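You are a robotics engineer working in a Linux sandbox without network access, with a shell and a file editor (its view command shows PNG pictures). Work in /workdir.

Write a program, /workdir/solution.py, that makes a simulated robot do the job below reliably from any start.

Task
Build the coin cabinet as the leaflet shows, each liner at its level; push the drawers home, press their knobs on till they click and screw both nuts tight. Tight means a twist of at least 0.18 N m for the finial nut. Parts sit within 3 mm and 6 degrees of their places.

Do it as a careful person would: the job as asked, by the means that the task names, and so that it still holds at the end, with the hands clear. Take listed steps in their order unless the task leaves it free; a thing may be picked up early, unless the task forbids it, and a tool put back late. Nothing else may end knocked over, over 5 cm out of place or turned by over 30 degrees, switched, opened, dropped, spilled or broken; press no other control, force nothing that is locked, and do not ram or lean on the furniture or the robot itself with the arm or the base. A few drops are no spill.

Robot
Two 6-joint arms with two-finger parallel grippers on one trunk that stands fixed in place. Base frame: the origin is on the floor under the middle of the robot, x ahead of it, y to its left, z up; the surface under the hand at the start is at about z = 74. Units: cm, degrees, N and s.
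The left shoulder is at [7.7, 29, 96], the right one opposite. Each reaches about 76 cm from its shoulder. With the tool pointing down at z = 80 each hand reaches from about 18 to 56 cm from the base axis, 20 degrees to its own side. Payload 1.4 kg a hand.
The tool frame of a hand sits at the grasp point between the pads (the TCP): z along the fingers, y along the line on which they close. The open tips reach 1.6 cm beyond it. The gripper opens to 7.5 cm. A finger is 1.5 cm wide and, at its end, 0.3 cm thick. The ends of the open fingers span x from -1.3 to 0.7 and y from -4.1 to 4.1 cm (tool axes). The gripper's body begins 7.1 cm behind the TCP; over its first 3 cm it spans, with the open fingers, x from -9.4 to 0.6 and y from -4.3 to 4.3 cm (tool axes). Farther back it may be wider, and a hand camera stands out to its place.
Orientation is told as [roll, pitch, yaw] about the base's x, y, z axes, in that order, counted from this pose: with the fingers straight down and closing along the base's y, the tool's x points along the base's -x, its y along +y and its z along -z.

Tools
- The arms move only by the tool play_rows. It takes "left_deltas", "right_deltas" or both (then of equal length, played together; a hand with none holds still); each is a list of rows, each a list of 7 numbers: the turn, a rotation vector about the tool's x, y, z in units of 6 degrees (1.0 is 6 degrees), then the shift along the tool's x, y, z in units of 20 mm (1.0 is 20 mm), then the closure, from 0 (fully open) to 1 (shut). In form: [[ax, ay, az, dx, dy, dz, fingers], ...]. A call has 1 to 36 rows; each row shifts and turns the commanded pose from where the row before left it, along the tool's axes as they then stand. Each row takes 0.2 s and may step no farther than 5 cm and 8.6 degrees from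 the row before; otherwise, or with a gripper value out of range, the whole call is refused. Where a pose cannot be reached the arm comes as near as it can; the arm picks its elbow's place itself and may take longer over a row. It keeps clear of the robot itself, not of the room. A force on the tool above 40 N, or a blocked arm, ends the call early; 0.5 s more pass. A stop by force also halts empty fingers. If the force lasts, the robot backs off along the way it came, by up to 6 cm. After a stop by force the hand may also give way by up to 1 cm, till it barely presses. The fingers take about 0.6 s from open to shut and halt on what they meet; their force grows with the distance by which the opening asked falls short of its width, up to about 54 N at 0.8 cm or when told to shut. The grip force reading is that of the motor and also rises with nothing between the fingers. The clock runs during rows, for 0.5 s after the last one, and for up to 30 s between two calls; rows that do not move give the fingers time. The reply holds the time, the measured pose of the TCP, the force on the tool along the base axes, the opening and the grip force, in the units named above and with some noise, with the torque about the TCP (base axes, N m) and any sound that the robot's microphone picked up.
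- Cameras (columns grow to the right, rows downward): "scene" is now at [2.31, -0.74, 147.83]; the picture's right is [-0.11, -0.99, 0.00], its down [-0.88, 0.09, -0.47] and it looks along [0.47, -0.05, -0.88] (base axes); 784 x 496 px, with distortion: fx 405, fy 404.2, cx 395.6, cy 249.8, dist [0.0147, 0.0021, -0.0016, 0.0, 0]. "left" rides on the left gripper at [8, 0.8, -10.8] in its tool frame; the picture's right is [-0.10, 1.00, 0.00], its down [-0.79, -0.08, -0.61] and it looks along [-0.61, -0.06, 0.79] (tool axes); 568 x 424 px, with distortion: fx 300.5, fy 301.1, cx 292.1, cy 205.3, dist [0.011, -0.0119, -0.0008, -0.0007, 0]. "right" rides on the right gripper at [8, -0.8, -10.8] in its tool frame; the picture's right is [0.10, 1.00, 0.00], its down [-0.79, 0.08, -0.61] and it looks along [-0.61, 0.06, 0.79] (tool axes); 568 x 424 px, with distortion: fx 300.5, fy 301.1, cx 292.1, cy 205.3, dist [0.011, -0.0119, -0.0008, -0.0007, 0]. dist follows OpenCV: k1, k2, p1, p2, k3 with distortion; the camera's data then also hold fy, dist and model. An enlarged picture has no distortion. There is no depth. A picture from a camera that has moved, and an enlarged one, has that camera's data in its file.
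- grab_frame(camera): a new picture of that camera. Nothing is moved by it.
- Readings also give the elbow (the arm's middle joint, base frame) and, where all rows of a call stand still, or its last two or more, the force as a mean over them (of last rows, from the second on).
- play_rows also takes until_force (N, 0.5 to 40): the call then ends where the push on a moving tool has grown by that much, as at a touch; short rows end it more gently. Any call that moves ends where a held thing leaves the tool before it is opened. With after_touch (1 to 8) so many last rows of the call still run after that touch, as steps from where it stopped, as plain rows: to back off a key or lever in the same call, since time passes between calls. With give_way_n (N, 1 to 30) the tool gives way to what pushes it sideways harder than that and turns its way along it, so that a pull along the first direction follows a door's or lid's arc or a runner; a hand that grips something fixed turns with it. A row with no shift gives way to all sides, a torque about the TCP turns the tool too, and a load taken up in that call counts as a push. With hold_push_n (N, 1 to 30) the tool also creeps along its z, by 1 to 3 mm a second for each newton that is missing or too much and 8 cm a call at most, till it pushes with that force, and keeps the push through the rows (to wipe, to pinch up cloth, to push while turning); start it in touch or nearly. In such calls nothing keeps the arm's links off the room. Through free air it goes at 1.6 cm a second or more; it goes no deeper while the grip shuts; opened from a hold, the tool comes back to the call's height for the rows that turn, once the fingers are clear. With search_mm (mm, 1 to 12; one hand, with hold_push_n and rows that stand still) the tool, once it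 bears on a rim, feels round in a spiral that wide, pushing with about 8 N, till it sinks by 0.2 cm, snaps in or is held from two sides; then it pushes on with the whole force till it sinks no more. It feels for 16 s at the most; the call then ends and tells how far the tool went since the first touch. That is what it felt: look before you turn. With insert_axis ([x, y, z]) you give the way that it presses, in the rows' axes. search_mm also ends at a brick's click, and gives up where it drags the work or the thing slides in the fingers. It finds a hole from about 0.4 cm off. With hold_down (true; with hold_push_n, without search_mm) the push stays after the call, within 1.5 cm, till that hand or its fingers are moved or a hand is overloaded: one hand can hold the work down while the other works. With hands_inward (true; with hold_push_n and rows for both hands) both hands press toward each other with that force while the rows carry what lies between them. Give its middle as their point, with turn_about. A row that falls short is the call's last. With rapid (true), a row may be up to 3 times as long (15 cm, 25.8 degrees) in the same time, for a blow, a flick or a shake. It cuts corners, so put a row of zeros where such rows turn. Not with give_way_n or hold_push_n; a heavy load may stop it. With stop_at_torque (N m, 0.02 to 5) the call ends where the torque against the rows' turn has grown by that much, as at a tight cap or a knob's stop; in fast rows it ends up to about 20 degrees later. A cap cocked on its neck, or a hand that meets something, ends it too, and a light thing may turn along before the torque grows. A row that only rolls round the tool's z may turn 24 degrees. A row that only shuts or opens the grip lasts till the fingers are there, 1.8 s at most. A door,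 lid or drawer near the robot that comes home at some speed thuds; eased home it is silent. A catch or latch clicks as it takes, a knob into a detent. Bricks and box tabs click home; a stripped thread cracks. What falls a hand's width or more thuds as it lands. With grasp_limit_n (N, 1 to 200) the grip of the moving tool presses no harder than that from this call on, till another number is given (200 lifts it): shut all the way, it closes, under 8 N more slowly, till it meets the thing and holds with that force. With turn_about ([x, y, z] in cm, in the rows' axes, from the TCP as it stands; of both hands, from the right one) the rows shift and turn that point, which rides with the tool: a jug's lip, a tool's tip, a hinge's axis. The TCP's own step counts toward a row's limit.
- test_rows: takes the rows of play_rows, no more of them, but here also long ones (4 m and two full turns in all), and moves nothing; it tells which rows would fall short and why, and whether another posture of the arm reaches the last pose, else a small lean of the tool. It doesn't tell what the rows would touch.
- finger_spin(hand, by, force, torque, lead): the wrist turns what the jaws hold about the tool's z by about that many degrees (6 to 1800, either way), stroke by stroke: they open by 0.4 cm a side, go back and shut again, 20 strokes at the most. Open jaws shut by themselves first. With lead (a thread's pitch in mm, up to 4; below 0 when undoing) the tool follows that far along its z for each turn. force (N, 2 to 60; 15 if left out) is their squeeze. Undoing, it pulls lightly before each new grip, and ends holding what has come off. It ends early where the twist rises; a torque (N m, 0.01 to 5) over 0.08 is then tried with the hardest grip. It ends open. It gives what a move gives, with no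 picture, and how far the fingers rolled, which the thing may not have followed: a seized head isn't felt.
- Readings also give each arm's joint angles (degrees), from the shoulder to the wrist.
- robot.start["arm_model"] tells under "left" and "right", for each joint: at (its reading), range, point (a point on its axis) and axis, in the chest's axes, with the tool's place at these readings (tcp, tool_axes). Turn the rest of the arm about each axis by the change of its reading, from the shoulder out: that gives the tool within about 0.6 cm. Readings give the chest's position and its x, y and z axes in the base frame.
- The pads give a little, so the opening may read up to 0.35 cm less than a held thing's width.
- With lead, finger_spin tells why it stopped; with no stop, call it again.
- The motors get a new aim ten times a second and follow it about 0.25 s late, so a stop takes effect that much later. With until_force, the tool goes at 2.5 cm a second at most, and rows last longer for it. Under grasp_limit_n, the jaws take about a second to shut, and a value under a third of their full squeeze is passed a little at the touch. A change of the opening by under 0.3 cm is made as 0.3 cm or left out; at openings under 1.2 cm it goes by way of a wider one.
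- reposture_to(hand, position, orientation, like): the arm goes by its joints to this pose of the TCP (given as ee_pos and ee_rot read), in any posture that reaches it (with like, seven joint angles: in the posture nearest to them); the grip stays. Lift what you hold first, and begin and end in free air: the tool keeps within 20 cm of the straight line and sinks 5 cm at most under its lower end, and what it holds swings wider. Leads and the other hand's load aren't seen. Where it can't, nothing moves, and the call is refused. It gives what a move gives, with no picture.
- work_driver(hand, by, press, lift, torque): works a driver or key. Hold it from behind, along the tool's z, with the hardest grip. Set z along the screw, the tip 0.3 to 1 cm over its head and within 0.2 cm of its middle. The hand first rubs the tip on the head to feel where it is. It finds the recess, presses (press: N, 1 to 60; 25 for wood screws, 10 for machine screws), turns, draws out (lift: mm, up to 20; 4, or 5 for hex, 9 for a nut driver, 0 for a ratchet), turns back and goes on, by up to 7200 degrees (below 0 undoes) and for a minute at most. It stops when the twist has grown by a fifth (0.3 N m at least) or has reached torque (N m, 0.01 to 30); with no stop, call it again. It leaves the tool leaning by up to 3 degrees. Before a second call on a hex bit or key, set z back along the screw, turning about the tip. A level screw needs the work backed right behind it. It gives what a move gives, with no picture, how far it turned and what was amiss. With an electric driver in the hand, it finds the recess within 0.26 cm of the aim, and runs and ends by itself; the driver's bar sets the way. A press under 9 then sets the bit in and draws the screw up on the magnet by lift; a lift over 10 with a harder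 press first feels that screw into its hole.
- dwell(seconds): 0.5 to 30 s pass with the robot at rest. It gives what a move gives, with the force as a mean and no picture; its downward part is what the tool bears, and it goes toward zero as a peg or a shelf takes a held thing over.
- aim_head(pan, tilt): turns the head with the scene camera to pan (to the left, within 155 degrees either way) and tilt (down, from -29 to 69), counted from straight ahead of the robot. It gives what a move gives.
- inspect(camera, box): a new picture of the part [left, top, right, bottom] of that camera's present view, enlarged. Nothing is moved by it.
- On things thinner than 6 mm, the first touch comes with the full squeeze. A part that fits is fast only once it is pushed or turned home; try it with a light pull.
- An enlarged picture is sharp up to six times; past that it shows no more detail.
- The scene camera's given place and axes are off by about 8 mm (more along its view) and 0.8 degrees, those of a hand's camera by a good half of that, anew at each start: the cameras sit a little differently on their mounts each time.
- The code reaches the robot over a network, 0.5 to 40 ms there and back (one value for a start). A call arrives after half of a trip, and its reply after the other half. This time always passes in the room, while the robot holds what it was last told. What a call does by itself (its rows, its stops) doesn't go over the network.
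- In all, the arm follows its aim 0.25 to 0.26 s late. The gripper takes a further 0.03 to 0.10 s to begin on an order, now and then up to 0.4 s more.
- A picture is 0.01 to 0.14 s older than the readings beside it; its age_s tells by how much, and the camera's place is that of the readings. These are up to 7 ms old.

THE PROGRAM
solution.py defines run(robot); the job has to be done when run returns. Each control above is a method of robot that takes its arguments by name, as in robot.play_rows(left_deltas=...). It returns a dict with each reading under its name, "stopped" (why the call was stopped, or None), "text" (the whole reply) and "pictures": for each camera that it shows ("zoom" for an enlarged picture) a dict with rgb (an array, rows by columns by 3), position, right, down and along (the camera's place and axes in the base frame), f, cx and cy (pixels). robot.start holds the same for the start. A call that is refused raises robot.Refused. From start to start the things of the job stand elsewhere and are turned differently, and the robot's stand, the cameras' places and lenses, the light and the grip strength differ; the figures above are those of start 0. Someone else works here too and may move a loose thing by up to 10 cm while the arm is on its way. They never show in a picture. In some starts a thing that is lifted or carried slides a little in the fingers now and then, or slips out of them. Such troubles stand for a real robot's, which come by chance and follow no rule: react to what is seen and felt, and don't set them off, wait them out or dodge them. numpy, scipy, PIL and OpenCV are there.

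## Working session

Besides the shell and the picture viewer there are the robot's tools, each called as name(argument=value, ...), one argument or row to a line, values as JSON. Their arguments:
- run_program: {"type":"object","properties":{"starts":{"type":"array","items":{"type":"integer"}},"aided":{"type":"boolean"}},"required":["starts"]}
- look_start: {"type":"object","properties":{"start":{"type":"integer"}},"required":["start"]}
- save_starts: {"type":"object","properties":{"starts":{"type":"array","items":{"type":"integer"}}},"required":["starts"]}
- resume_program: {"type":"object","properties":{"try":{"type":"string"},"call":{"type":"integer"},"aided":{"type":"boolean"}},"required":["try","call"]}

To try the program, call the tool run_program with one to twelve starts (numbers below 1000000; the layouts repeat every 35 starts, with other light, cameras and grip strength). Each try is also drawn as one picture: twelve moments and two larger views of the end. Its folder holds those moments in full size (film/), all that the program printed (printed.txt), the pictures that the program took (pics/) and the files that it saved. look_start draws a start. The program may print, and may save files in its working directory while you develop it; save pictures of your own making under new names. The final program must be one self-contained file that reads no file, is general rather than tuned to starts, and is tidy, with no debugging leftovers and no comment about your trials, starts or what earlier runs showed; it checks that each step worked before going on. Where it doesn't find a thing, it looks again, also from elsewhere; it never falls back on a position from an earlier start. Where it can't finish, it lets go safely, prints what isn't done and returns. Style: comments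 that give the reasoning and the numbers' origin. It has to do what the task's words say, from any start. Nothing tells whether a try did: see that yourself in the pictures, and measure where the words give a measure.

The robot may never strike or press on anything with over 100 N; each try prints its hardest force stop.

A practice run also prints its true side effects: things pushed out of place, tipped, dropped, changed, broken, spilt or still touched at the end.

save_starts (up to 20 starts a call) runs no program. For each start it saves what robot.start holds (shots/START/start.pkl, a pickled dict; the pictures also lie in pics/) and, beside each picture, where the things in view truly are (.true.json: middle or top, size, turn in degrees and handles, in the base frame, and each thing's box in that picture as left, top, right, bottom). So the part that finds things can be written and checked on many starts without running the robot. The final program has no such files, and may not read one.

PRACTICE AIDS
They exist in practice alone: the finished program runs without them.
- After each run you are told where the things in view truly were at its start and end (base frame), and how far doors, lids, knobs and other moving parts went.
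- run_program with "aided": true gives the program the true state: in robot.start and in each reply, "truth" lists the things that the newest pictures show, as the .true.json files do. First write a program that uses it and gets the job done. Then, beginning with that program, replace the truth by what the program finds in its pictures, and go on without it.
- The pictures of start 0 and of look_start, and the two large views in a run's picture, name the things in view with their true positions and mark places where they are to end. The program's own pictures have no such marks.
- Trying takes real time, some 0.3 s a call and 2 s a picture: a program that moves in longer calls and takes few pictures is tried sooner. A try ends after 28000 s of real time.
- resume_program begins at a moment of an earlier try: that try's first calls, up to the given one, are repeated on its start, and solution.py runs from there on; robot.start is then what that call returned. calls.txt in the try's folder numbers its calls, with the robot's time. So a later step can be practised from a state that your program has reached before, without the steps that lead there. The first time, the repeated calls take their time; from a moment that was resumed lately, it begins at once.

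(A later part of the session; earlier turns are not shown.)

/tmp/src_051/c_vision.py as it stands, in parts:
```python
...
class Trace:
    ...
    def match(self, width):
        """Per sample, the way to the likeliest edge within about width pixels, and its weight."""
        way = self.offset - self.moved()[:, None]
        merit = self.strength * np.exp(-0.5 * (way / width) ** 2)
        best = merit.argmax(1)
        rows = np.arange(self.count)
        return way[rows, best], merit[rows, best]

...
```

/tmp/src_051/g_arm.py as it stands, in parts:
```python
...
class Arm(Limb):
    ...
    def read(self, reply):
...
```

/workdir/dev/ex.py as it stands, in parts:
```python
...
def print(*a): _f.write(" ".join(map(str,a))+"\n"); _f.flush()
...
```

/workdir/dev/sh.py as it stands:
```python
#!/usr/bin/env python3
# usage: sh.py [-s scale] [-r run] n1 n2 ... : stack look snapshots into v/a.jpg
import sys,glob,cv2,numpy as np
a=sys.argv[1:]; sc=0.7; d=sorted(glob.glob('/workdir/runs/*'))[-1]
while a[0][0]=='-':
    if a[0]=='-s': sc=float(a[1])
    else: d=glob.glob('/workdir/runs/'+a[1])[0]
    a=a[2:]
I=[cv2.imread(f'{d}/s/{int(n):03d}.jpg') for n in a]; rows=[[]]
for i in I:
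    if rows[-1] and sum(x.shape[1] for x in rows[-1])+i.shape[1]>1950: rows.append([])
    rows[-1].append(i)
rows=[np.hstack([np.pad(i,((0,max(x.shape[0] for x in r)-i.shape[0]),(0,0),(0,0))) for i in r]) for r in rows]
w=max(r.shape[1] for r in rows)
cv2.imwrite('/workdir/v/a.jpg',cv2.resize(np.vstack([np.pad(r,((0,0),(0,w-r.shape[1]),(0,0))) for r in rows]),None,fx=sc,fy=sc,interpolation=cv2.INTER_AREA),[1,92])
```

View /workdir/v/a.jpg

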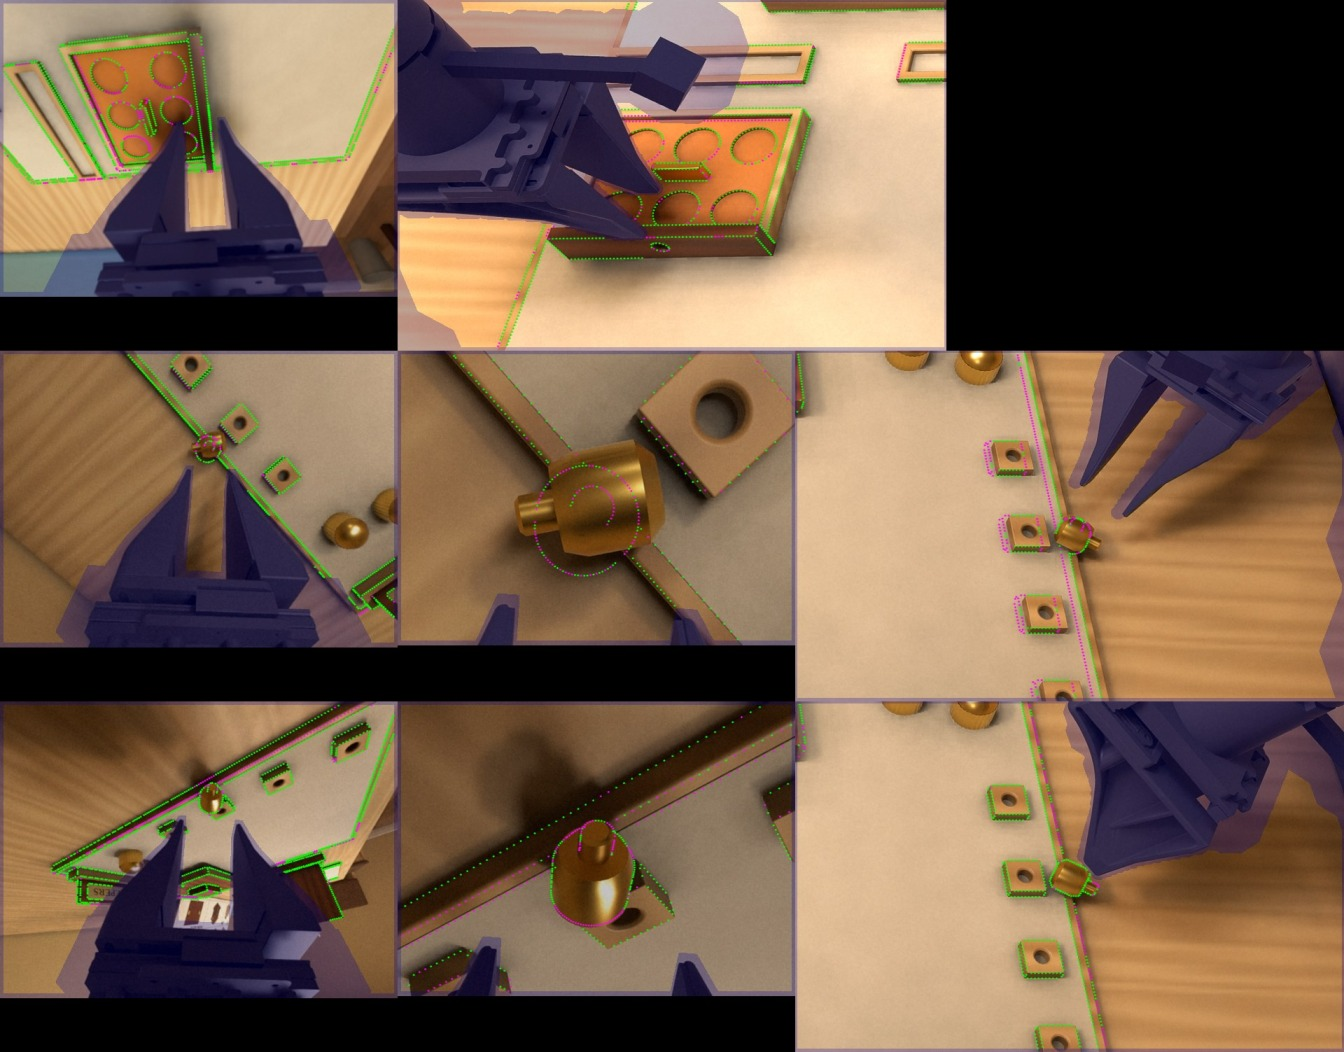

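```bash
cd /workdir; A=1 W=210 dev/l 051_start51 806 828; A=1 W=210 dev/l 051_start51 883 892;  A=1 W=210 dev/l 051_start51 1883 1896 | grep -v spot; grep -n "look #" runs/051_start51/dbg.txt | sed -n '87,96p' | cut -c1-50; python3 dev/sh.py -r 051_start51 -s 0.9 83 87
```

```text
806    step 0.25 -> 1.88 astray 0.13 [-0.08 0.08 -0. 0.14 -0.04 0.16] lag [ 0.3 0.3 -0.2 -0.2 0. 0.3] F [ 1.3 -0.1 0.5]
807    step 0.25 -> 1.62 astray 0.12 [ 0.08 0.06 -0. 0.15 -0.04 0.16] lag [ 0.4 0.1 0.1 -0.4 -0.1 0.4] F [0.2 0.1 1.3]
808    step 0.25 -> 1.09 astray 0.10 [-0.08 0. -0. 0.17 0.18 -0.17] lag [ 0.4 0. -0.5 0.3 -0.2 0.2] F [ 3.6 1. -1.1]
809    step 0.02 -> 1.26 astray 0.04 [ 0.02 0.03 -0. -0.12 0.18 -0.05] lag [ 0.3 -0.1 0.1 -0.5 -0.1 0.1] F [-4.4 -1.3 -0.2]
810    step 0.17 -> 1.07 astray 0.05 [ 0.01 0.04 -0. -0.02 -0.01 -0.05] lag [ 0.3 0.1 -0.2 -0.1 -0.1 0.1] F [ 4. 0.9 -0.9]
811    step 0.17 -> 0.91 astray 0.08 [ 0.05 0.03 0. -0.02 -0.1 -0.1 ] lag [ 0.3 0.1 -0.2 -0. -0. 0. ] F [2.7 1.1 0. ]
812    step 0.17 -> 0.81 astray 0.05 [ 0.04 0.02 -0. -0.02 -0.11 -0.1 ] lag [ 0.3 0.2 -0.2 -0. -0. -0. ] F [-1.2 -0.3 0.9]
813    step 0.17 -> 0.56 astray 0.02 [ 0. -0. 0. 0.09 -0.12 -0.1 ] lag [ 0.4 0.2 -0.5 0.3 -0.1 -0. ] F [-1.1 -1.1 1.5]
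814    step 0.17 -> 0.35 astray 0.05 [-0.03 0.02 0. -0.01 -0.04 -0.14] lag [ 0.3 0.2 -0.6 0.4 -0. -0.1] F [-2.8 -0.7 1.3]
815    step 0.07 -> 0.35 astray 0.05 [-0.03 0.02 0. -0.01 -0.04 -0.14] lag [ 0.3 0.3 -0.5 0.3 -0. -0.1] F [-3.2 -0.6 0.6]
816    step 0.13 -> 0.26 astray 0.03 [ 0.02 0.01 0. -0.01 -0.12 -0.09] lag [ 0.3 0.3 -0.5 0.2 0. -0.1] F [-0.6 -1.1 1.1]
817    step 0.17 -> 0.10 astray 0.04 [ 0.03 0.01 0. -0. -0.04 -0.14] lag [ 0.4 0.2 -0.3 0.1 -0. -0.1] F [-4.2 -1.5 1.2]
818    step 0.17 -> 0.04 astray 0.06 [ 0.04 0.02 0. -0. -0.05 -0.14] lag [ 0.3 0.3 -0.2 -0.1 -0. -0.1] F [-3.6 -0.6 2.8]
819    step 0.17 -> 0.00 astray 0.08 [ 0.04 0.05 0. 0.1 -0.05 -0.14] lag [ 0.3 0.5 -0.2 -0.3 -0.1 -0.1] F [-3.2 -1.5 5.2]
820  look #82 c834 True [0.9] left [-0.04 0.05 0.07 0.22 0.06 0.19] 
821       drawer 4 [ 0.03 0.05 0. 0. -0. -0.04] 0.80/377 0.99/414 
822       orange liner [ 0.03 -0.02 -0.07 -0.08 -0.1 -0.02] 0.85/274 0.97/259 | 80
823   fed in: off 0.15
824  look #83 c839 True [0.9] left [-0.12 0.01 -0.09 0.05 0.18 0.27] 
825       drawer 4 [ 0.02 -0.01 0. 0. -0.01 0. ] 0.86/392 1.00/391 
826       orange liner [-0.18 0.13 0.01 -0.05 -0.21 -0.1 ] 0.84/292 0.96/248 | 77
827  placed orange liner True off 0.30 [-0.1 -0.05 0.18 0.76 -0.36 -0.16]
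828 === CHECKPOINT drawer 4 call 839 real 1522 t 1083.5
883    spot plinth [33.63 16. 73.99] -7 0.45 303 False
884    spot plinth [33.44 15.54 73.97] -3 0.41 281 False
885    spot plinth [31.85 17.95 74.16] -30 0.33 225 False
886    spot plinth [35.7 16.34 74.01] -15 0.45 297 False
887    spot plinth [33.79 15.38 73.67] 2 0.4 275 False
888    spot plinth [33.9 17.6 73.24] -27 0.36 236 False
889    spot plinth [33.51 18.86 73.41] 2 0.42 285 False
890    spot plinth [33.76 18.99 73.82] 2 0.43 293 False
891    spot plinth [34.06 28.64 74.2 ] -16 0.19 133 False
892    spot plinth [33.14 27.55 74.01] 1 0.23 155 False
1883 SCREW left 234
1884 travel right 1 legs to [ 24.77 -33.65 112.17] [-10. -30. 95. 80. 0. 0.] lag [ 0.85 -0.23 0.21 0.52 -0.91 0.85]
1885 travel left 1 legs to [45.57 20.71 94.71] [ -8. 25. 82. 71. -0. -113.] lag [ 0.24 0.48 -0.39 0.23 -0.58 0.5 ]
1886  look #157 c1720 True [0.78, 0.51, 0.77] left [-0.01 -0.09 0.08 -0.21 0.02 -0.02] 
1887       nut 2 [-0.26 -0.12 0.07 0.01 -0.03 6.08] 0.94/62 0.84/169 0.97/58 | 67 96 100 69
1888 TROUBLE screw 2 the left arm cannot reach there 
1889 travel left 1 legs to [ 23.85 32.75 112.16] [ 10. -30. 95. 80. 0. 0.] lag [ 0.72 0.08 0.02 -0.01 -0.82 1.16]
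1892 SCREW left 234
1893 travel left 1 legs to [44.79 20.65 94.65] [ -9. 24. 84. 70. -0. -113.] lag [-0.07 0.5 -0.36 -0.02 -0.14 0.2 ]
1894  look #158 c1743 True [0.9, 0.8, 0.9] left [ 0.08 -0.06 -0.1 0.06 -0.07 0.34] 
1895       nut 2 [ 0.17 0.06 -0.17 0.03 0.04 8.24] 1.00/63 0.89/175 0.98/55 | 91 97 96 74
1896 TROUBLE screw 2 the left arm cannot reach there 
994: look #87 c931 True [0.85, 0.87] left [-0.03 -
1002: look #88 c943 True [0.81, 0.69, 0.8] left [ 
1008: look #89 c949 True [0.85, 0.85, 0.85] left [
1031: look #90 c970 True [0.88, 0.82, 0.88] left [
1037: look #91 c976 True [0.83, 0.7, 0.86] left [ 
1048: look #92 c981 True [0.82, 0.76, 0.83] left [
1054: look #93 c990 True [0.84, 0.83, 0.83] left [
1066: look #94 c996 True [0.72, 0.48, 0.86] right 
1068: look #95 c1000 True [0.75, 0.78, 0.84] right
1076: look #96 c1014 True [0.64, 0.63, 0.7] right 
```

View /workdir/v/a.jpg

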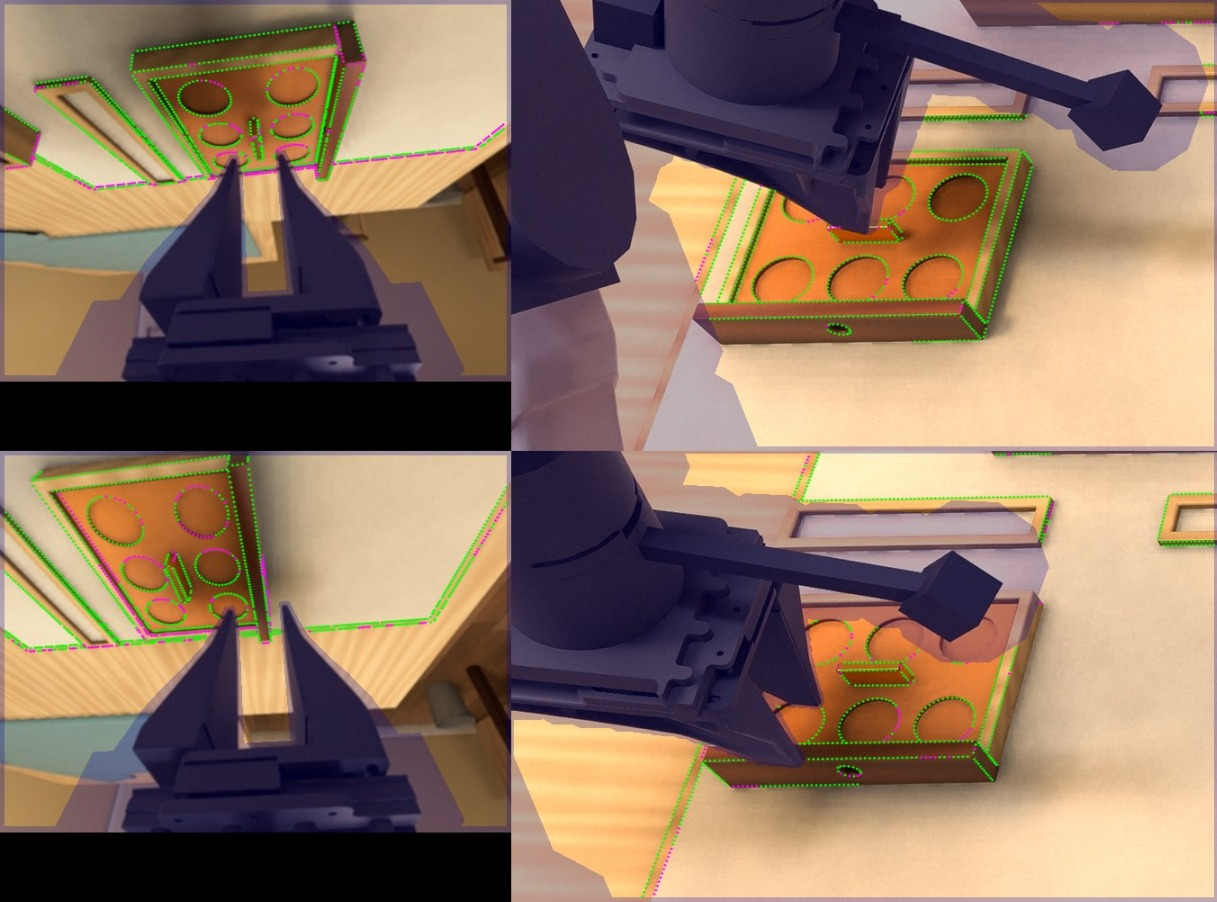

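```bash
cd /workdir; python3 - <<'E'
import glob,re,numpy as np,collections
np.set_printoptions(precision=2,suppress=True)
D=collections.defaultdict(list)
for f in sorted(glob.glob('runs/04[57]_*/dbg.txt')+glob.glob('runs/051_*/dbg.txt')):
    L=open(f).read().split('\n'); put=None
    for i,l in enumerate(L):
        if l.startswith('PUT'): gate=False
        if l.startswith('  fed in') or 'press' in l or 'pin:' in l: gate=True
        m=re.match(r' placed (.*) True off (\S+) \[(.*)\]',l)
        if m and gate:
            k=re.sub(r' \d','',m[1]); v=np.array(m[3].split(),float)
            D[k].append(v)
for k,v in D.items():
    v=np.array(v); print(k,len(v),np.median(v,0),'mad',np.median(np.abs(v-np.median(v,0)),0)*1.5, 'max',np.abs(v).max(0))
E
grep -n "LINER_SEAT\|DRAWER_WALL" src/*.py | cut -c1-170; A=1 W=200 dev/l 051_start51 985 1000 | grep -v spot
```

```text
left side 36 [-0.01  0.08  0.03  0.26  0.05  0.12] mad [0.04 0.04 0.03 0.17 0.11 0.22] max [0.07 0.16 0.15 0.75 0.3  0.55]
right side 36 [ 0.   -0.05  0.02 -0.12  0.02 -0.25] mad [0.08 0.08 0.04 0.36 0.25 0.23] max [0.15 0.33 0.33 1.52 0.77 0.97]
back 36 [ 0.1  -0.02  0.1  -0.08 -0.24  0.07] mad [0.08 0.06 0.04 0.24 0.21 0.16] max [0.38 0.29 0.19 0.54 1.08 2.58]
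green liner 35 [0.01 0.04 0.09 0.46 0.08 0.12] mad [0.04 0.05 0.03 0.26 0.17 0.07] max [0.11 0.1  0.27 0.95 0.6  0.27]
drawer 140 [ 0.09  0.01 -0.39  0.33 -0.35 -0.01] mad [0.15 0.1  0.04 0.32 0.34 0.36] max [0.85 0.22 0.53 1.05 2.53 1.7 ]
red liner 35 [ 0.03 -0.01  0.12  0.22  0.1   0.08] mad [0.03 0.04 0.03 0.19 0.17 0.08] max [0.1  0.13 0.21 1.49 0.8  0.36]
blue liner 35 [0.05 0.02 0.08 0.21 0.03 0.1 ] mad [0.03 0.06 0.04 0.32 0.27 0.09] max [0.09 0.11 0.25 1.09 2.78 0.4 ]
orange liner 35 [0.   0.   0.1  0.48 0.09 0.07] mad [0.06 0.04 0.03 0.33 0.21 0.15] max [0.11 0.11 0.18 1.58 1.33 0.34]
knob 118 [ 0.   -0.01  0.01  0.27 -0.48 -0.01] mad [0.03 0.04 0.04 0.5  0.46 0.11] max [0.14 0.36 0.36 2.32 4.42 1.36]
top 30 [ 0.02  0.03  0.01 -0.06 -0.04  0.  ] mad [0.08 0.04 0.07 0.2  0.29 0.17] max [0.14 0.1  0.14 0.45 0.75 0.83]
nut 59 [ 0.08  0.   -0.07 -0.39  1.24 -0.15] mad [0.08 0.06 0.07 0.93 0.97 0.34] max [0.32 0.21 0.27 2.96 3.67 1.86]
board 29 [ 0.05  0.   -0.02 -0.06 -0.26 -0.02] mad [0.03 0.03 0.05 0.17 0.58 0.18] max [0.1  0.05 0.09 0.5  0.93 0.47]
src/b_parts.py:116:DRAWER_LENGTH, DRAWER_WALL, LINER_SEAT = 9.57, 1.2, (4.94, 0, 0.36)
src/k_job.py:172:            return Seat(lambda: drawer.world @ pose(LINER_SEAT), {drawer: NUDGED}, (DRAWER_WALL - LINER_SEAT[2],),
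src/k_job.py:182:        point = at(drawers[i].world, LINER_SEAT)
src/k_job.py:185:            self.set_aside(drawers[i], [s for s in self.spots(drawers[i], [self.keep_free()]) if 30 < at(s.T, LINER_SEAT)[0] < 44])
src/k_job.py:270:        tips = [(x, y, DRAWER_LEVELS[-1] + LINER_SEAT[2] + 0.55 + gap_left) for x, y in ((2, 0), (1.5, -2), (1.5, 2), (-2.5, 0))]
992 TAKE drawer 4 left score -0.7 tcp [0.4 1.93 2.79] z [ 0. 0.26 -0.97] x [ 0. -0.97 -0.26] to (array([37.45, 15.69, 84.83]), -8)
993 travel left 1 legs to [43.96 50.7 81.11] [ 28. 40. 90. 40. 14. -59.] lag [ 0.33 0.2 0.08 -0.43 0.53 -0.31]
994  look #87 c931 True [0.85, 0.87] left [-0.03 -0.08 -0.04 -0.09 0.1 -0.04] 
995       drawer 4 [ 0. 0.17 0.01 0.25 0.62 -0.25] 0.79/320 0.95/201 | 91 81
996  at grip, miss [-0.02 0.07 0.03 0.16 -0.11 0.22] opening 2.59
997  closed 0.71
998 PUT drawer 4 left [38.94 15.48 84.83] 1.5
999 travel left 3 legs to [28.64 18.9 87.7 ] [ -27. 2. 126. 55. 14. -106.] lag [ 0.17 -0.02 0.17 -0.4 0.24 -0.44]
1000  watch right from [ -9.72 -21.65 2.67] sine 0.88 [(0.44), (0.4), (0.44), (0.28)]
```

```bash
cd /workdir; sed -n 150,393p src/h_bench.py
```

```text
            if part.kind in ('left side', 'right side', 'board'):
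                starts += [T @ flat_pose(0, 0, 0, 180) for T in starts]
            if part.kind in WELL_RADII and not heights[0]:
                # A single view hardly tells the height, but a liner cannot lie inside another thing.
                balls = skin(part, part.world)
                starts = [T for T in starts if clearance(placed(balls, T[None]), balls[:, 3], [self.top] * self.top.found)[0] > -0.3]
            if self.spot(part, starts, overview, (0.5, 4, 0.8) if heights[0] else (0.4, 4)):
                return True
        return False

    def attitudes(self, kind, x, y):
        """The poses in which a nut or a knob may have come to rest with its middle over this point."""
        level = self.level_at((x, y, 0))
        holders = [self.trays['right tray'].T @ pose((*place, TRAY_HEIGHT + 0.68)) for place in KNOB_HOLDERS]
        holders = [T for T in holders if math.hypot(T[0, 3] - x, T[1, 3] - y) < 1.6]
        if kind == 'knob' and holders:
            return holders
        return [tilted(kind, x, y, level, yaw, tilt) for tilt in RESTS[kind]
                for yaw in range(0, 360, {0: 360, 90: 15, 180: 360}.get(tilt, 30))]

    def search_brass(self, overview):
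        """Explain the patches of brass by the nuts and knobs that are still missing, the likeliest first."""
        level, missing = TABLE_Z + 1.6, [p for p in self.nuts + self.knobs if not p.found]
        # The floor beyond the table's front edge, the wall and the leaflet may show any colour.
        beyond = Body('beyond', slab((-50, TABLE_FRONT), both(90), (-0.1, 0)), self.between)
        beyond.shape.solid(both(50), (-90, -63), (-0.1, 0))
        beyond.shape.solid((21, 60), both(35), (-0.1, 0))
        mask, leads = overview.brass(level, [p for p in self.things() if p not in self.trays.values()] + [beyond]), []
        while missing and len(leads) < 24:
            _, most, _, (j, i) = cv2.minMaxLoc(cv2.GaussianBlur(mask, (0, 0), 7))
            if most < 0.45:
                break
            ray = np.r_[MAP_CORNER + np.array([i, j]) * MAP_STEP, level] - overview.eye
            point = overview.eye + ray * (self.level_at(overview.eye + ray) + 1.0 - overview.eye[2]) / ray[2]
            probes = [Body(kind, SHAPES[kind], T) for kind in sorted({p.kind for p in missing}) for T in self.attitudes(kind, *point[:2])]
            for probe in probes:
                # Knobs mostly lie or stand in a holder, and nuts mostly stand.
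                odd = probe.T[2, 2] < (0.5 if probe.name == 'nut' else -0.3)
                probe.merit = overview.explain(mask, level, probe) - 0.06 * odd
                probe.merit -= 0.15 * any(np.linalg.norm(point - lead) < 1.5 for lead in self.false_leads)
            leads.append(sorted(probes, key=lambda p: -p.merit))
            log('  brass', point[:2], [(p.name, '%.2f' % p.merit, p.T[:3, 2].round(1)) for p in leads[-1][:3]])  #DBG
            mask[cv2.dilate(overview.silhouette(leads[-1][0], level, np.zeros(2), MAP_SIZE), np.ones((5, 5))) > 0] = 0
            cv2.circle(mask, (j, i), 8, 0, -1)
        for probes in sorted(leads, key=lambda probes: -probes[0].merit):
            probes = [p for p in probes if any(p.name == part.kind and not part.found for part in missing)]
            if probes and probes[0].merit > 0.58:
                best = probes[0]
                part = next(p for p in missing if p.kind == best.name and not p.found)
                if not self.spot(part, [best.T], overview, (0.05, 4), 0.92):
                    self.spot(part, [p.T for p in probes[:5] if p.name == best.name and p.merit > best.merit - 0.04], overview, (0.05, 4), 0.4)

    def calibrate(self, views, seen):
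        """The parts' known sizes and levels tell the true height and tilt of the head's camera."""
        self.head.cov = spread((0.01, 0.01, 1.2), (0.8, 0.8, 0.01))
        for part in seen:
            part.cov = part.cov + spread((1.5, 1.5, 0), (0, 0, 1))
        fit(views, seen, [self.head] + seen, seen, [])
        self.head.cov = spread(0.15, 0.1)
        for part in seen:
            part.cov = KNOWN
        log('calibrated', gap(self.head.T, self.head_given) * (1, 1, 1, 57, 57, 57))  #DBG

    def find_trays(self, overview):
        """The trays, which have to be known first. The liners and the top show where the right one is."""
        kit = [*self.liners.values(), self.top]
        for part in kit:
            foot = TABLE_Z + (TOP_REST if part is self.top else TRAY_HEIGHT)
            part.T = overview.guesses(part.kind, foot, np.arange(0, 360 if part is self.top else 180, 5), 1)[0]
            part.cov = spread((0.3, 0.3, 0.3), (0.5, 0.5, 2))
        for views in (overview.views[:1], overview.views[1:]):
            self.calibrate(views, kit)
        overview = Overview(overview.views)
        near, likely = (np.mean([p.middle for p in kit], 0), 15), self.top.T @ inv(flat_pose(*HOLDERS['top'][1][0]))
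        for tray, riders in zip(reversed(self.trays.values()), ([self.top, self.board], [self.back, *self.drawers])):
            # A tray's own outline is faint, so what it usually holds is fitted with it.
            for i, part in enumerate(riders):
                places = HOLDERS[part.kind][1]
                part.T, part.parent, part.found = flat_pose(*places[i % len(places)]), tray, True
            starts = overview.guesses(tray.kind, TABLE_Z, np.arange(-5, 6), 5, near)
            self.spot(tray, [flat_pose(*likely[:2, 3], TABLE_Z, yaw_of(likely)), *starts], overview, (0.4, 1), 0.35)
            tray.cov = resting(0.4, 1)
            fit(overview.views[1:], [tray, *riders], [tray], [tray, *riders])
            for part in riders:
                part.parent, part.found = None, False
            # The left tray stands level with the right one.
            likely = tray.T @ pose((0, 56.5, 0))
            near = (likely[:3, 3], 5)
        for tray in self.trays.values():
            self.holders.append(Body('holders', Shape(), parent=tray))
            for lo, hi in zip(tray.shape.lo[1:], tray.shape.hi[1:]):
                self.holders[-1].shape.solid(*zip(lo, hi))
        return overview

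    def note_trays(self):
        """Remember where the trays belong. The wall is 34.5 cm to the right of the right one's middle."""
        self.homes = {tray: tray.T for tray in self.trays.values()}
        left, right = self.homes.values()
        self.between = nudged(left, gap(right, left) / 2)
        self.fixtures['wall'] = Body('wall', slab(both(70), (-60, -34.5), (0, 100)), right)

    def read_leaflet(self, overview):
        quad = sheet_corners(overview.views[0], overview.table)
        if quad is None:
            return
        right, left = overview.views[0].on_level(quad[2:], TABLE_Z)
        across = unit(left - right)
        T = pose((left + right) / 2, np.c_[np.cross(across, EZ), across, EZ] @ rot(EY, SHEET_LEAN))
        self.fixtures['leaflet'] = Body('leaflet', slab((-0.8, 8), both(SHEET[0] / 2 + 1), (0, SHEET[1] + 1)), T)
        points = overview.eye + 80 * overview.views[0].rays(quad)
        view = self.head_view(points)
        self.order = liner_order(view, view.project(points)[0])

    def faces_front(self, part, plate, view):
        """Whether brass shows at this point of the part's front; None if that face is out of sight."""
        point, eye = at(part.world, [plate]), view.camera.world[:3, 3]
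        pixel = view.project(point)[0]
        if unit(eye - point[0]) @ part.world[:3, 0] > -0.2 or hidden(point, eye, self.things(part))[0] or not view.shows(pixel)[0]:
            return None
        across = np.linspace(-7, 7, 57)
        blue = log_colour(view.sample(view.rgb, view.project(at(part.world, plate + across[:, None] * EY))[0]))[:, 1]
        # Brass is about 0.55 less blue than the mahogany on both sides of it.
        return np.median(blue[np.abs(across) > 3]) - np.median(blue[np.abs(across) < 1.9]) > 0.2

    def orient_plinth(self):
        """Turn the plinth's frame so that its brass plate is in front. Returns whether that could be seen."""
        view = self.head_view(at(self.plinth.T, corners((-7, -9, 0), (7, 9, 2))))
        for _ in range(2):
            brass = self.faces_front(self.plinth, np.array([-6.68, 0, 0.86]), view)
            if not brass:
                self.plinth.T = self.plinth.T @ flat_pose(0, 0, 0, 180)
            if brass is not None:
                return True
        return False

    def in_sight(self, part, view):
        """Whether most of the part's upper side is in the picture, and behind no arm and no other thing."""
        lo, hi = (f(at(part.world, part.shape.corners), 0) for f in (np.min, np.max))
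        points = lo + (hi - lo) * [(x, y, 1) for x in (0.2, 0.5, 0.8) for y in (0.2, 0.5, 0.8)]
        return np.mean(view.shows(view.project(points)[0]) & ~hidden(points, view.camera.world[:3, 3], self.things(part))) > 0.7

    def find_cabinet(self, overview):
        """Once something stands on the plinth it is looked for as a whole, and stays an obstacle in any case."""
        T = self.plinth.T
        grid = [flat_pose(x, y, 0, yaw) for x in range(-10, 11, 4) for y in range(-10, 11, 4) for yaw in (-20, 0, 20)]
        for starts, doubt in (([T], (0.2, 2)), ([T], (1.2, 8)), ([T @ G for G in grid], (1.5, 8))):
            seen = self.spot(self.plinth, starts, overview if len(starts) == 1 else Overview(overview.views[:1]), doubt)
            self.plinth.found = True
            if seen:
                self.plinth.T = flat_pose(*self.plinth.T[:2, 3], TABLE_Z, yaw_of(self.plinth.T))
                return
        raise Trouble('the cabinet is not seen')

    def survey(self, overview):
        """Check that the loose parts are where they were last seen, and search for those that are not."""
        first = not all(tray.found for tray in self.trays.values())
        if first:
            self.head_given = self.head.T.copy()  #DBG
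            overview = self.find_trays(overview)
        if self.order is None:
            self.read_leaflet(overview)
        for part in self.parts:
            if part is self.plinth and len(self.family(part)) > 1:
                self.find_cabinet(overview)
            elif part.found and part.parent is None and (part.doubted or self.in_sight(part, overview.views[0])):
                part.doubted = False
                if not self.spot(part, [part.T], overview, (0.2, 2), 0.55):
                    self.spot(part, [part.T], overview, (1.2, 8))
        for part in self.parts:
            if not part.found and part.kind in FACES:
                self.search(part, overview)
        if first:
            self.calibrate(overview.views[1:], self.things())
            self.note_trays()
            overview = Overview(overview.views)
        self.search_brass(overview)

    def look(self, arms, focus, head=None, close=None, enough=0.5):
        """Measure the bodies in focus, a dict of their doubts, and the hands' poses with them.

        head and close are points round which the head's and the hands' cameras add an enlarged picture.
        Returns whether all the bodies were seen about where they were expected.
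        """
        self.views = []
        for arm in arms:
            self.views += [arm.view()] + ([] if close is None else [arm.view(close)])
        if head is not None:
            self.views.append(self.head_view(head))
        return self.measure(arms, focus, enough)

    def measure(self, arms, focus, enough=0.5):
        """Lay the shapes over the last pictures one by one, then make one scene of what was matched."""
        dump(self, arms, self.views, focus)  #DBG
        things, middle = self.things(), at(arms[0].tool.T, (-3, 0, 3)) if arms else self.plinth.middle
        # The things around steady the hands' poses. What is built into something else moves with it.
        around = [p for p in things if p not in focus and not isinstance(p.shape, Turned)
                  and all(arm in arms or arm.tool not in p.lineage() for arm in self.arms)]
        around.sort(key=lambda p: box_distance(at(inv(p.world), [middle]), *(b[None] for b in p.shape.bounds))[0, 0])
        # The nearest that show at all are taken, and those that show most in each picture.
        counts = np.array([[Trace(view, p, things, 0).count for p in around] for view in self.views])
        chosen = [*np.flatnonzero(counts.sum(0) > 10)[:6], *(k for row in counts for k in np.argsort(-row)[:2] if row[k] > 10)]
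        around = [around[k] for k in dict.fromkeys(chosen)]
        seen, tools = list(focus) + around, [arm.tool for arm in arms]
        free = list(dict.fromkeys([*tools, *focus, *(p.lineage()[-1] for p in seen), self.head]))
        slopes = [arm.expect() for arm in arms]
        doubts = {body: body.cov for body in focus}
        for body, doubt in focus.items():
            body.cov = doubt
        start, tries = [b.T for b in free], []
        standing = [p for p in seen if p.lineage()[-1] not in tools]
        # A tray's outline is faint and the plinth's is often hidden, so what stands on them counts with them.
        groups = [seen] + [self.family(b) if b is self.plinth or b in self.trays.values() else [b] for b in focus]
        # A search can take one edge of a thin part for the other, so it has to prove itself against none.
        for views, wide in ((self.views, True), (self.views, False), (self.views[::-1], True)):
            set_poses(free, start)
            traces = []
            for view in views:
                eye = view.camera.lineage()[-1]
                searches = [(standing, [eye])] + [([p for p in seen if b in p.lineage()], [
                    b] + [t for t in tools if t is not eye and t in b.lineage()]) for b in focus]
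                for t in fit([view], seen, free, things, searches * wide):
                    t.commit()
                    traces.append(t)
            refine(traces, free, start, (40, 15, 6, 3, 2, 2))
            tries.append((np.array([support(traces, group)[0] for group in groups]), [b.T for b in free]))
            if tries[-1][0].min() > 0.87:
                break
        set_poses(free, max(tries, key=lambda entry: np.log(entry[0] + 0.05).sum())[1])
        traces = fit(self.views, seen, free, things, [], start)
        shares, counts = np.array([support(traces, group) for group in groups]).T
        good = shares[0] > 0.5 and np.all(shares[1:] > enough) and np.all(counts >= 12)
        log(' look', snap(self.views, seen, things), good, [round(float(e[0].mean()), 2) for e in tries], *[f'{a.name} {gap(a.tool.T, T) * (1, 1, 1, 57, 57, 57)}' for a, T in zip(arms, start)], *[f'\n      {b.name} {gap(b.T, start[free.index(b)]) * (1, 1, 1, 57, 57, 57)} ' + ' '.join('%.2f/%d' % support([t for t in traces if t.view is v], [b]) for v in self.views) for b in focus], '|', *['%d' % (100 * support(traces, [p])[0]) for p in around])  #DBG
        for body, doubt in doubts.items():
            body.cov = doubt if not good else ON_TABLE if body is self.plinth else KNOWN
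        if good:
            for arm, J in zip(arms, slopes):
                arm.learn(J)
            # What only helped keeps its height and tilt, which would otherwise wander from look to look.
            for body, T in zip(free, start):
                if body in things and body not in focus:
                    body.T = nudged(T, gap(body.T, T) * (1, 1, 0, 0, 0, 1))
        else:
            set_poses(free, start)
        return good
```

```bash
cd /workdir; W=200 dev/l 051_start45 395 408 | grep -v "spot "; echo ...; W=200 dev/l 051_start45 505 545 | grep -v "spot [^d]"; echo ...; W=200 dev/l 051_start45 700 735 | grep -v "spot [^d]";  echo ...; W=200 dev/l 051_start45 890 1115 | grep -v "spot [^d]" | grep -v "look #\|line up"
```

```text
395 TAKE green liner right score -0.9 tcp [0. 0.62 2.49] z [ 0. -0.71 -0.71] x [ 0. 0.71 -0.71] to (array([32.3 , 31.31, 75.34]), 177)
398  look #39 c424 True [0.91] right [ 0.07 -0.06 -0.07 -0.59 -0.04 -0.07] 
400  at grip, miss [ 0.03 0.06 0.04 0.18 0.26 -0.09] opening 2.22
402 PUT green liner right [32.3 31.31 75.34] 0
404  watch left from [-2.9 18.68 22.19] sine 0.90 [(0.76), (0.56)]
405       REPLY play_rows None {'left hand out of reach, approached as far as the arm can': 'row 11 (row 11: the arm would meet the other arm; short by 1.7 cm and 5.0 degrees)'}
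406 TROUBLE liner 1 the left arm fell short in row 11 (row 11: the arm would meet the other arm; short by 1.7 cm and 5.0 degrees) 
...
505  placed green liner True off 0.23 [ 0.03 -0.07 0.2 0.02 0.1 0.06]
506 === CHECKPOINT drawer 1 call 539 real 838 t 666.2
507 TAKE drawer 1 left score -1.2 tcp [ 0.4 -1.82 2.9 ] z [ 0. -0.5 -0.87] x [ 0. 0.87 -0.5 ] to (array([34.44, 11.24, 76.18]), -10)
510  look #47 c544 True [0.95] left [ 0.26 0.17 0.05 0.52 -0.57 -0.05] 
512  at grip, miss [-0.08 -0.02 0.04 -0.06 0.37 0.23] opening 2.59
514 PUT drawer 1 left [38.75 10.43 76.18] 4.5
515       REPLY play_rows stopped in row 10 (left hand): the held thing left the tool; the commanded pose is now the measured one {'stopped in row 10 (left hand)': 'the held thing left the tool; the c
516 TROUBLE drawer 1 the left arm stopped in row 10 (left hand): the held thing left the tool; the commanded pose is now the measured one 
541 TAKE drawer 1 left score -1.9 tcp [ 0.4 -3.08 2.79] z [ 0. -0.71 -0.71] x [ 0. 0.71 -0.71] to (array([34.31, 10.93, 76.18]), -8)
543  look #48 c573 True [0.87, 0.78, 0.92] left [ 0.19 0.01 0.08 0.02 -0.28 0.3 ] 
545  at grip, miss [ 0.02 0.01 0.02 -0.09 0.06 -0.19] opening 2.59
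...
700  placed drawer 2 True off 0.34 [ 0.04 -0.33 0.01 -0.09 0.08 0.08]
701 TAKE drawer 2 left score -0.3 tcp [0.4 2.07 2.79] z [ 0. -0.26 -0.97] x [ 0. 0.97 -0.26] to (array([37.18, 10.6 , 79.23]), -8)
703  look #66 c742 True [0.96] left [ 0.06 -0. 0.02 -0.15 -0.16 0.47] 
705  at grip, miss [ 0.02 -0. 0.02 0.02 -0.15 -0.39] opening 2.59
707       REPLY play_rows stopped in row 5 (left hand): the held thing left the tool; the commanded pose is now the measured one {'stopped in row 5 (left hand)': 'the held thing left the tool; the com
708 TROUBLE drawer 2 the left arm stopped in row 5 (left hand): the held thing left the tool; the commanded pose is now the measured one 
731 TAKE drawer 2 right score -0.4 tcp [ 0.4 -2.07 2.79] z [ 0. 0.26 -0.97] x [ 0. -0.97 -0.26] to (array([37.33, 10.45, 79.21]), -8)
733  look #67 c769 True [0.89, 0.89, 0.9] right [ 0.05 -0.05 0.03 -0.19 -0.29 0.16] 
735  at grip, miss [0.03 0. 0. 0.34 0.1 0.22] opening 2.59
...
891  placed blue liner True off 0.11 [ 0.04 0.01 0.08 -0.03 0.09 0.25]
892 === CHECKPOINT drawer 3 call 906 real 1522 t 1104.7
893 TAKE drawer 3 left score -0.3 tcp [0.4 0.07 2.79] z [ 0. -0.26 -0.97] x [ 0. 0.97 -0.26] to (array([37.24, 10.54, 82.02]), -9)
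898  at grip, miss [-0.05 -0.03 -0.07 0.07 -0.19 -0.04] opening 2.59
900 TROUBLE drawer 3 the fingers missed the drawer 3 
914 TAKE drawer 3 left score -1.0 tcp [ 0.4 -2. 2.75] z [ 0. 0. -1.] x [-0. 1. 0.] to (array([35.56, 10.54, 82.02]), -8)
918  at grip, miss [ 0.05 -0.03 -0.03 0.09 0.26 -0.03] opening 2.59
920 PUT drawer 3 left [38.81 10.14 82.02] 3.3
922  watch right from [-11.85 -26.45 3.78] sine 0.90 [(0.48), (0.44), (0.52), (0.14)]
958   fed in: off 0.55
964   drawn out True 11.098378037726249
986    wiggle 0.60: 9.64 [-0. -0.05 -0.06 0.06 -0.25 0.19] lag [ 0.1 0.4 -0.5 -0.9 0.7 1.1] F [-3.3 3.5 -0.6]
987    wiggle 0.60: 9.61 [-0. -0.06 -0.21 -0.93 -0.42 0.45] lag [ 0.3 0.1 -0.4 -0.8 0.4 1.5] F [ 1.5 -3.6 -1.6]
988    wiggle 0.60: 9.64 [-0. 0.08 -0.25 1.67 0.01 0.29] lag [-0. 0.2 -0.3 -1. 0.9 1. ] F [-1.9 0.6 0.2]
994    wiggle 0.90: 9.67 [-0. -0.12 -0.1 0.04 0.17 0.24] lag [ 0. 0.3 -0.3 -1.4 1. 1.1] F [-4.5 3.1 0.3]
995    wiggle 0.90: 9.63 [-0. 0.03 -0.32 -1.63 -0.28 0.16] lag [ 0.1 0.5 -0.8 -0.7 0.6 1.1] F [-5. 3.6 -1.3]
996    wiggle 0.90: 9.62 [-0. -0.08 -0.36 2.02 -0.06 0.45] lag [ 0. 0.5 -0.5 -0.8 1.3 1.2] F [ 0.3 -2. -0.6]
1001    wiggle 1.20: 9.69 [-0. -0.2 -0.12 -0.02 0.01 0.26] lag [ 0.1 0.5 -0.4 -1.3 1. 1.1] F [-1.4 0.2 1. ]
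1002    wiggle 1.20: 9.65 [-0. -0.12 -0.36 -1.99 -0.24 0.37] lag [ 0.3 0.2 -0.3 -1.1 0.4 1.5] F [ 1. -2.2 -1.1]
1003    wiggle 1.20: 9.66 [-0. -0.13 -0.43 2.85 0.02 0.22] lag [ 0.1 0.5 -0.3 -1. 1.3 1.1] F [-0.5 -2.7 1.2]
1014   drawn out True 10.9127761272491
1033    wiggle 0.60: 9.78 [-0. -0. -0.01 0.08 -0.05 0.21] lag [-0. 0.4 -0.3 -1.2 0.8 1. ] F [-4.2 3. -0.6]
1034    wiggle 0.60: 9.78 [-0. 0.07 -0.06 -0.8 -0.24 0.16] lag [ 0.2 0.3 -0.3 -1.3 0.4 1.1] F [ 0. -1.6 -1.4]
1035    wiggle 0.60: 9.79 [-0. -0.04 -0.03 1.29 -0.09 0.15] lag [ 0. 0.6 -0.3 -1.2 1.2 1. ] F [-2.9 2.7 0.3]
1041    wiggle 0.90: 9.74 [-0. -0.05 0.09 -0.14 0.03 0.27] lag [-0.2 0.7 -0.4 -1.5 1.1 0.9] F [-1.8 1.3 0.2]
1042    wiggle 0.90: 9.73 [-0. -0.05 -0.2 -1.61 0.16 0.39] lag [ 0. 0.1 -0. -1.5 0.9 1.2] F [ 1.1 -2.7 0.1]
1043    wiggle 0.90: 9.75 [-0. -0.14 -0.31 2.24 -0.03 0.07] lag [ 0.2 0.4 -0.3 -1.1 1.1 1.1] F [-4.2 2.5 -1.2]
1049    wiggle 1.20: 9.77 [-0. -0.23 -0.01 -0.38 -0.07 0.02] lag [-0. 0.9 -0.6 -1.2 1.2 0.8] F [-0.1 -0.1 0.2]
1050    wiggle 1.20: 9.73 [-0. -0.14 -0.29 -2.05 0.06 0.34] lag [ 0.2 0.1 0.1 -1.6 0.7 1.3] F [ 1.7 -4.2 -0.8]
1051    wiggle 1.20: 9.73 [-0. -0.09 -0.51 2.89 0.03 0.17] lag [ 0. 0.4 -0.4 -0.9 1.3 1. ] F [-3.4 0.6 0. ]
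1061   drawn out True 10.849300392531777
1082    wiggle 0.60: 9.69 [-0. -0.1 0.03 -0.09 -0.16 0.3 ] lag [ 0. 0.4 -0.3 -1.2 0.9 1.1] F [-1.9 1. 0.3]
1083    wiggle 0.60: 9.69 [-0. -0.09 -0.04 -0.68 -0.34 0.37] lag [ 0.4 0.1 0.1 -1.4 0.3 1.6] F [ 0.9 -2.6 -1.1]
1084    wiggle 0.60: 9.72 [-0. -0.01 -0.06 1.52 0.09 0.28] lag [-0. 0.3 0. -1.5 1.1 1.1] F [-2.2 0.8 0.2]
1089    wiggle 0.90: 9.73 [-0. -0.2 -0.09 -0.12 0.23 0.1 ] lag [ 0. 0.3 -0.2 -1.4 1.2 0.9] F [-4.6 2.6 0.5]
1090    wiggle 0.90: 9.69 [-0. -0.11 -0.14 -1.52 -0.23 0.52] lag [ 0.3 0.3 -0.1 -1.3 0.5 1.6] F [ 0.5 -4.4 -0.4]
1091    wiggle 0.90: 9.69 [-0. -0.2 -0.26 1.95 0.09 0.39] lag [ 0.1 0.3 -0. -1.2 1.4 1.3] F [-0.3 -0.9 -0.4]
1097    wiggle 1.20: 9.70 [-0. -0.21 -0.12 -0.28 0.04 0.07] lag [-0. 0.7 -0.5 -1.1 1.2 0.8] F [-3.8 2.1 -0.2]
1098    wiggle 1.20: 9.65 [-0. -0.16 -0.29 -2.15 0.08 0.48] lag [ 0.1 0. 0.1 -1.6 0.7 1.4] F [-0.6 -3.1 -0.8]
1099    wiggle 1.20: 9.71 [-0. -0.23 -0.4 2.89 0.15 0.03] lag [ 0.2 0.4 -0.1 -1.3 1.4 1.1] F [-0.6 -2.5 0. ]
1110   drawn out True 10.96682462837137
1111 TROUBLE drawer 3 the drawer 3 does not go in 
1112 PUT drawer 3 left [35.56 25.01 74.8 ] 0
```

```bash
cd /workdir; A=1 W=200 dev/l 051_start45 1908 1985 | grep -v "spot [^n]" | grep -v "step"
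```

```text
1908    spot nut 1 [ 74.3 -29.86 76.29] -92 0.39 137 False
1909    spot nut 1 [ 73.72 -30.46 76.31] -53 0.35 128 False
1910    spot nut 1 [ 73.74 -30.34 76.28] -40 0.43 160 False
1911    spot nut 1 [ 73.73 -30.35 76.3 ] 6 0.43 155 False
1912    spot nut 1 [ 73.7 -30.29 76.3 ] 20 0.42 152 False
1913    spot nut 1 [ 73.35 -30.24 76.41] 68 0.45 191 False
1914    spot nut 1 [ 74.44 -30.52 76.29] 103 0.4 142 False
1915    spot nut 1 [ 74.49 -30.5 76.3 ] 119 0.43 152 False
1916    spot nut 1 [ 76.95 -29.99 76.41] 152 0.46 145 False
1917 TROUBLE nut 2 the nut 1 is not where or as it was 
1918 travel right 1 legs to [ 23.86 -32.28 111.83] [-10. -30. 95. 80. 0. 0.] lag [ 0.4 0.33 -0.39 0.55 -0.55 0.49]
1921    spot nut 1 [ 75.3 -31.57 75.23] 105 0.55 27 False
1922 choose {1: -inf}
1923 TROUBLE nut 2 no hand can bring the nut 1 to its place 
1924 travel left 1 legs to [ 24.51 34.47 113.24] [ 10. -30. 95. 80. 0. 0.] lag [ 0.2 0.11 -0.25 0.24 -0.56 0.66]
1927    spot nut 1 [ 75.34 -31.56 75.23] 105 0.5 24 False
1928    spot nut 1 [ 74.28 -30.58 75.23] 115 0.57 28 False
1929   brass [ 73.99 -30.05] [('nut', '0.95', array([0., 0., 1.])), ('nut', '0.89', array([ 0.2, -0.1, -1. ])), ('nut', '0.88', array([ 1. , -0.3, 0. ]))]
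1930    spot nut 1 [ 74.19 -30.08 73.99] 0 0.98 51 False
1931 choose {1: (-6.670710563199215)}
1932 TAKE nut 1 right score -6.7 tcp [0.44 0. 2.34] z [-0.75 0. -0.66] x [ 0.66 0. -0.75] to (array([27.44, 17.88, 74. ]), -90)
1933 travel right 1 legs to [ 71.99 -29.19 78.23] [ 3. 70. 51. 10. -16. 15.] lag [ 0.04 -0.68 1.56 -0.95 -0.32 0.2 ]
1934  look #165 c1981 True [0.95] right [-0.17 0.02 -0.03 -0.04 0.46 0.01] 
1935       nut 1 [0.65 0.08 0.1 0.03 0.43 0.02] 0.95/54 0.95/167 0.00/0 |
1936  at grip, miss [ 0.39 -0.02 0.94 -0.25 -1.54 -0.15] opening 4.40
1937  closed 0.0
1938       REPLY play_rows None {'right hand out of reach, approached as far as the arm can': 'row 1 (row 1: the arm is stretched; short by 0.0 cm and 8.0 degrees)'}
1939 TROUBLE nut 2 the right arm fell short in row 1 (row 1: the arm is stretched; short by 0.0 cm and 8.0 degrees) 
1940 travel right 1 legs to [ 23.68 -32.32 111.55] [-10. -30. 95. 80. 0. 0.] lag [ 0.18 1.26 -1.65 1.19 0.22 -0.59]
1943    spot nut 1 [ 75.2 -30.6 74.12] 160 0.52 27 False
1944    spot nut 1 [ 73.64 -29.92 74.09] 159 1.0 53 False
1945 choose {1: (-2.986973517868936)}
1946 TAKE nut 1 right score -3.0 tcp [-0.62 0. 1.99] z [ 0.71 0. -0.71] x [-0.71 0. -0.71] to (array([45.13, 15.84, 89.2 ]), 53)
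1947 travel right 1 legs to [ 70.98 -28.9 78.27] [ 2. 70. 48. 15. -8. 8.] lag [-0.35 0.43 -0.26 -0.45 -0.33 -0.38]
1948  look #166 c2015 True [0.92] right [-0.11 -0. 0.08 -0. 0.27 -0.04] 
1949       nut 1 [ 0.8 0.06 0.09 -0.07 0.4 0.06] 0.93/52 0.93/166 0.00/0 |
1950  look #167 c2019 True [0.92] right [-0.06 0.07 0.04 0.12 0.17 0.08] 
1951       nut 1 [ 0.08 -0.28 -0.03 -0.03 0.25 0.02] 0.95/57 0.92/169 1.00/10 |
1952 TROUBLE nut 2 the right arm cannot reach there 
1953 travel right 1 legs to [ 23.6 -32.34 111.89] [-10. -30. 95. 80. 0. 0.] lag [ 0.3 0.86 -0.51 0.45 0.04 0.08]
1956    spot nut 1 [ 74.5 -30.14 74.14] -11 1.0 52 False
1957 choose {1: (-7.946291128541624)}
1958 TAKE nut 1 right score -7.9 tcp [0.54 0. 2.29] z [-0.8 0. -0.6] x [ 0.6 0. -0.8] to (array([ 38.96, -26.24, 74.8 ]), -120)
1959 travel right 1 legs to [ 72.01 -30.91 78.72] [ -4. 68. 58. 2. 15. -12.] lag [ 0.02 0.64 -0.3 0.23 0.36 -0.53]
1960  look #168 c2043 False [0.9] right [-0.04 -0.2 0.03 -0.21 0.12 -0.32] 
1961       nut 1 [ 0.14 0.27 0.03 -0.12 0.21 0.05] 0.93/54 0.66/112 1.00/25 |
1962  look #169 c2043 False [0.0, 0.0, 0.0] right [0. 0. 0. 0. 0. 0.] |
1963    spot nut 1 [ 74.8 -29.6 74.13] -164 0.69 178 False
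1964    spot nut 1 [ 74.95 -29.55 74.09] -2 0.64 173 False
1965    spot nut 1 [ 75.74 -29.35 75.2 ] 29 0.6 131 False
1966    spot nut 1 [ 75.66 -29.33 75.19] 19 0.54 118 False
1967    spot nut 1 [ 75.67 -29.29 75.2 ] 11 0.58 127 False
1968    spot nut 1 [ 74.89 -28.86 75.25] -119 0.37 115 False
1969    spot nut 1 [ 74.61 -28.8 75.25] 71 0.51 157 False
1970    spot nut 1 [ 74.42 -28.94 75.23] -88 0.51 141 False
1971    spot nut 1 [ 74.15 -28.72 75.25] -70 0.59 145 False
1972    spot nut 1 [ 73.99 -28.76 75.26] -61 0.65 233 False
1973    spot nut 1 [ 73.72 -28.94 75.24] -49 0.53 205 False
1974    spot nut 1 [ 73.57 -29. 75.28] -56 0.56 214 False
1975    spot nut 1 [ 73.43 -29.21 75.26] -54 0.49 189 False
1976    spot nut 1 [ 73.5 -29.72 75.28] -26 0.43 141 False
1977    spot nut 1 [ 73.82 -29.94 75.22] 28 0.54 124 False
1978    spot nut 1 [ 73.55 -30.07 75.2 ] 23 0.38 87 False
1979    spot nut 1 [ 73.79 -29.96 75.2 ] 14 0.5 115 False
1980    spot nut 1 [ 73.76 -30.08 75.31] 36 0.34 93 False
1981    spot nut 1 [ 74.37 -30.83 75.24] -48 0.59 221 False
1982    spot nut 1 [ 74.26 -30.98 75.29] 115 0.46 172 False
1983    spot nut 1 [ 74.13 -30.95 75.29] 100 0.58 219 False
1984    spot nut 1 [ 74.34 -30.9 75.3 ] 108 0.59 213 False
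1985    spot nut 1 [ 74.39 -30.89 75.3 ] 107 0.55 198 False
```

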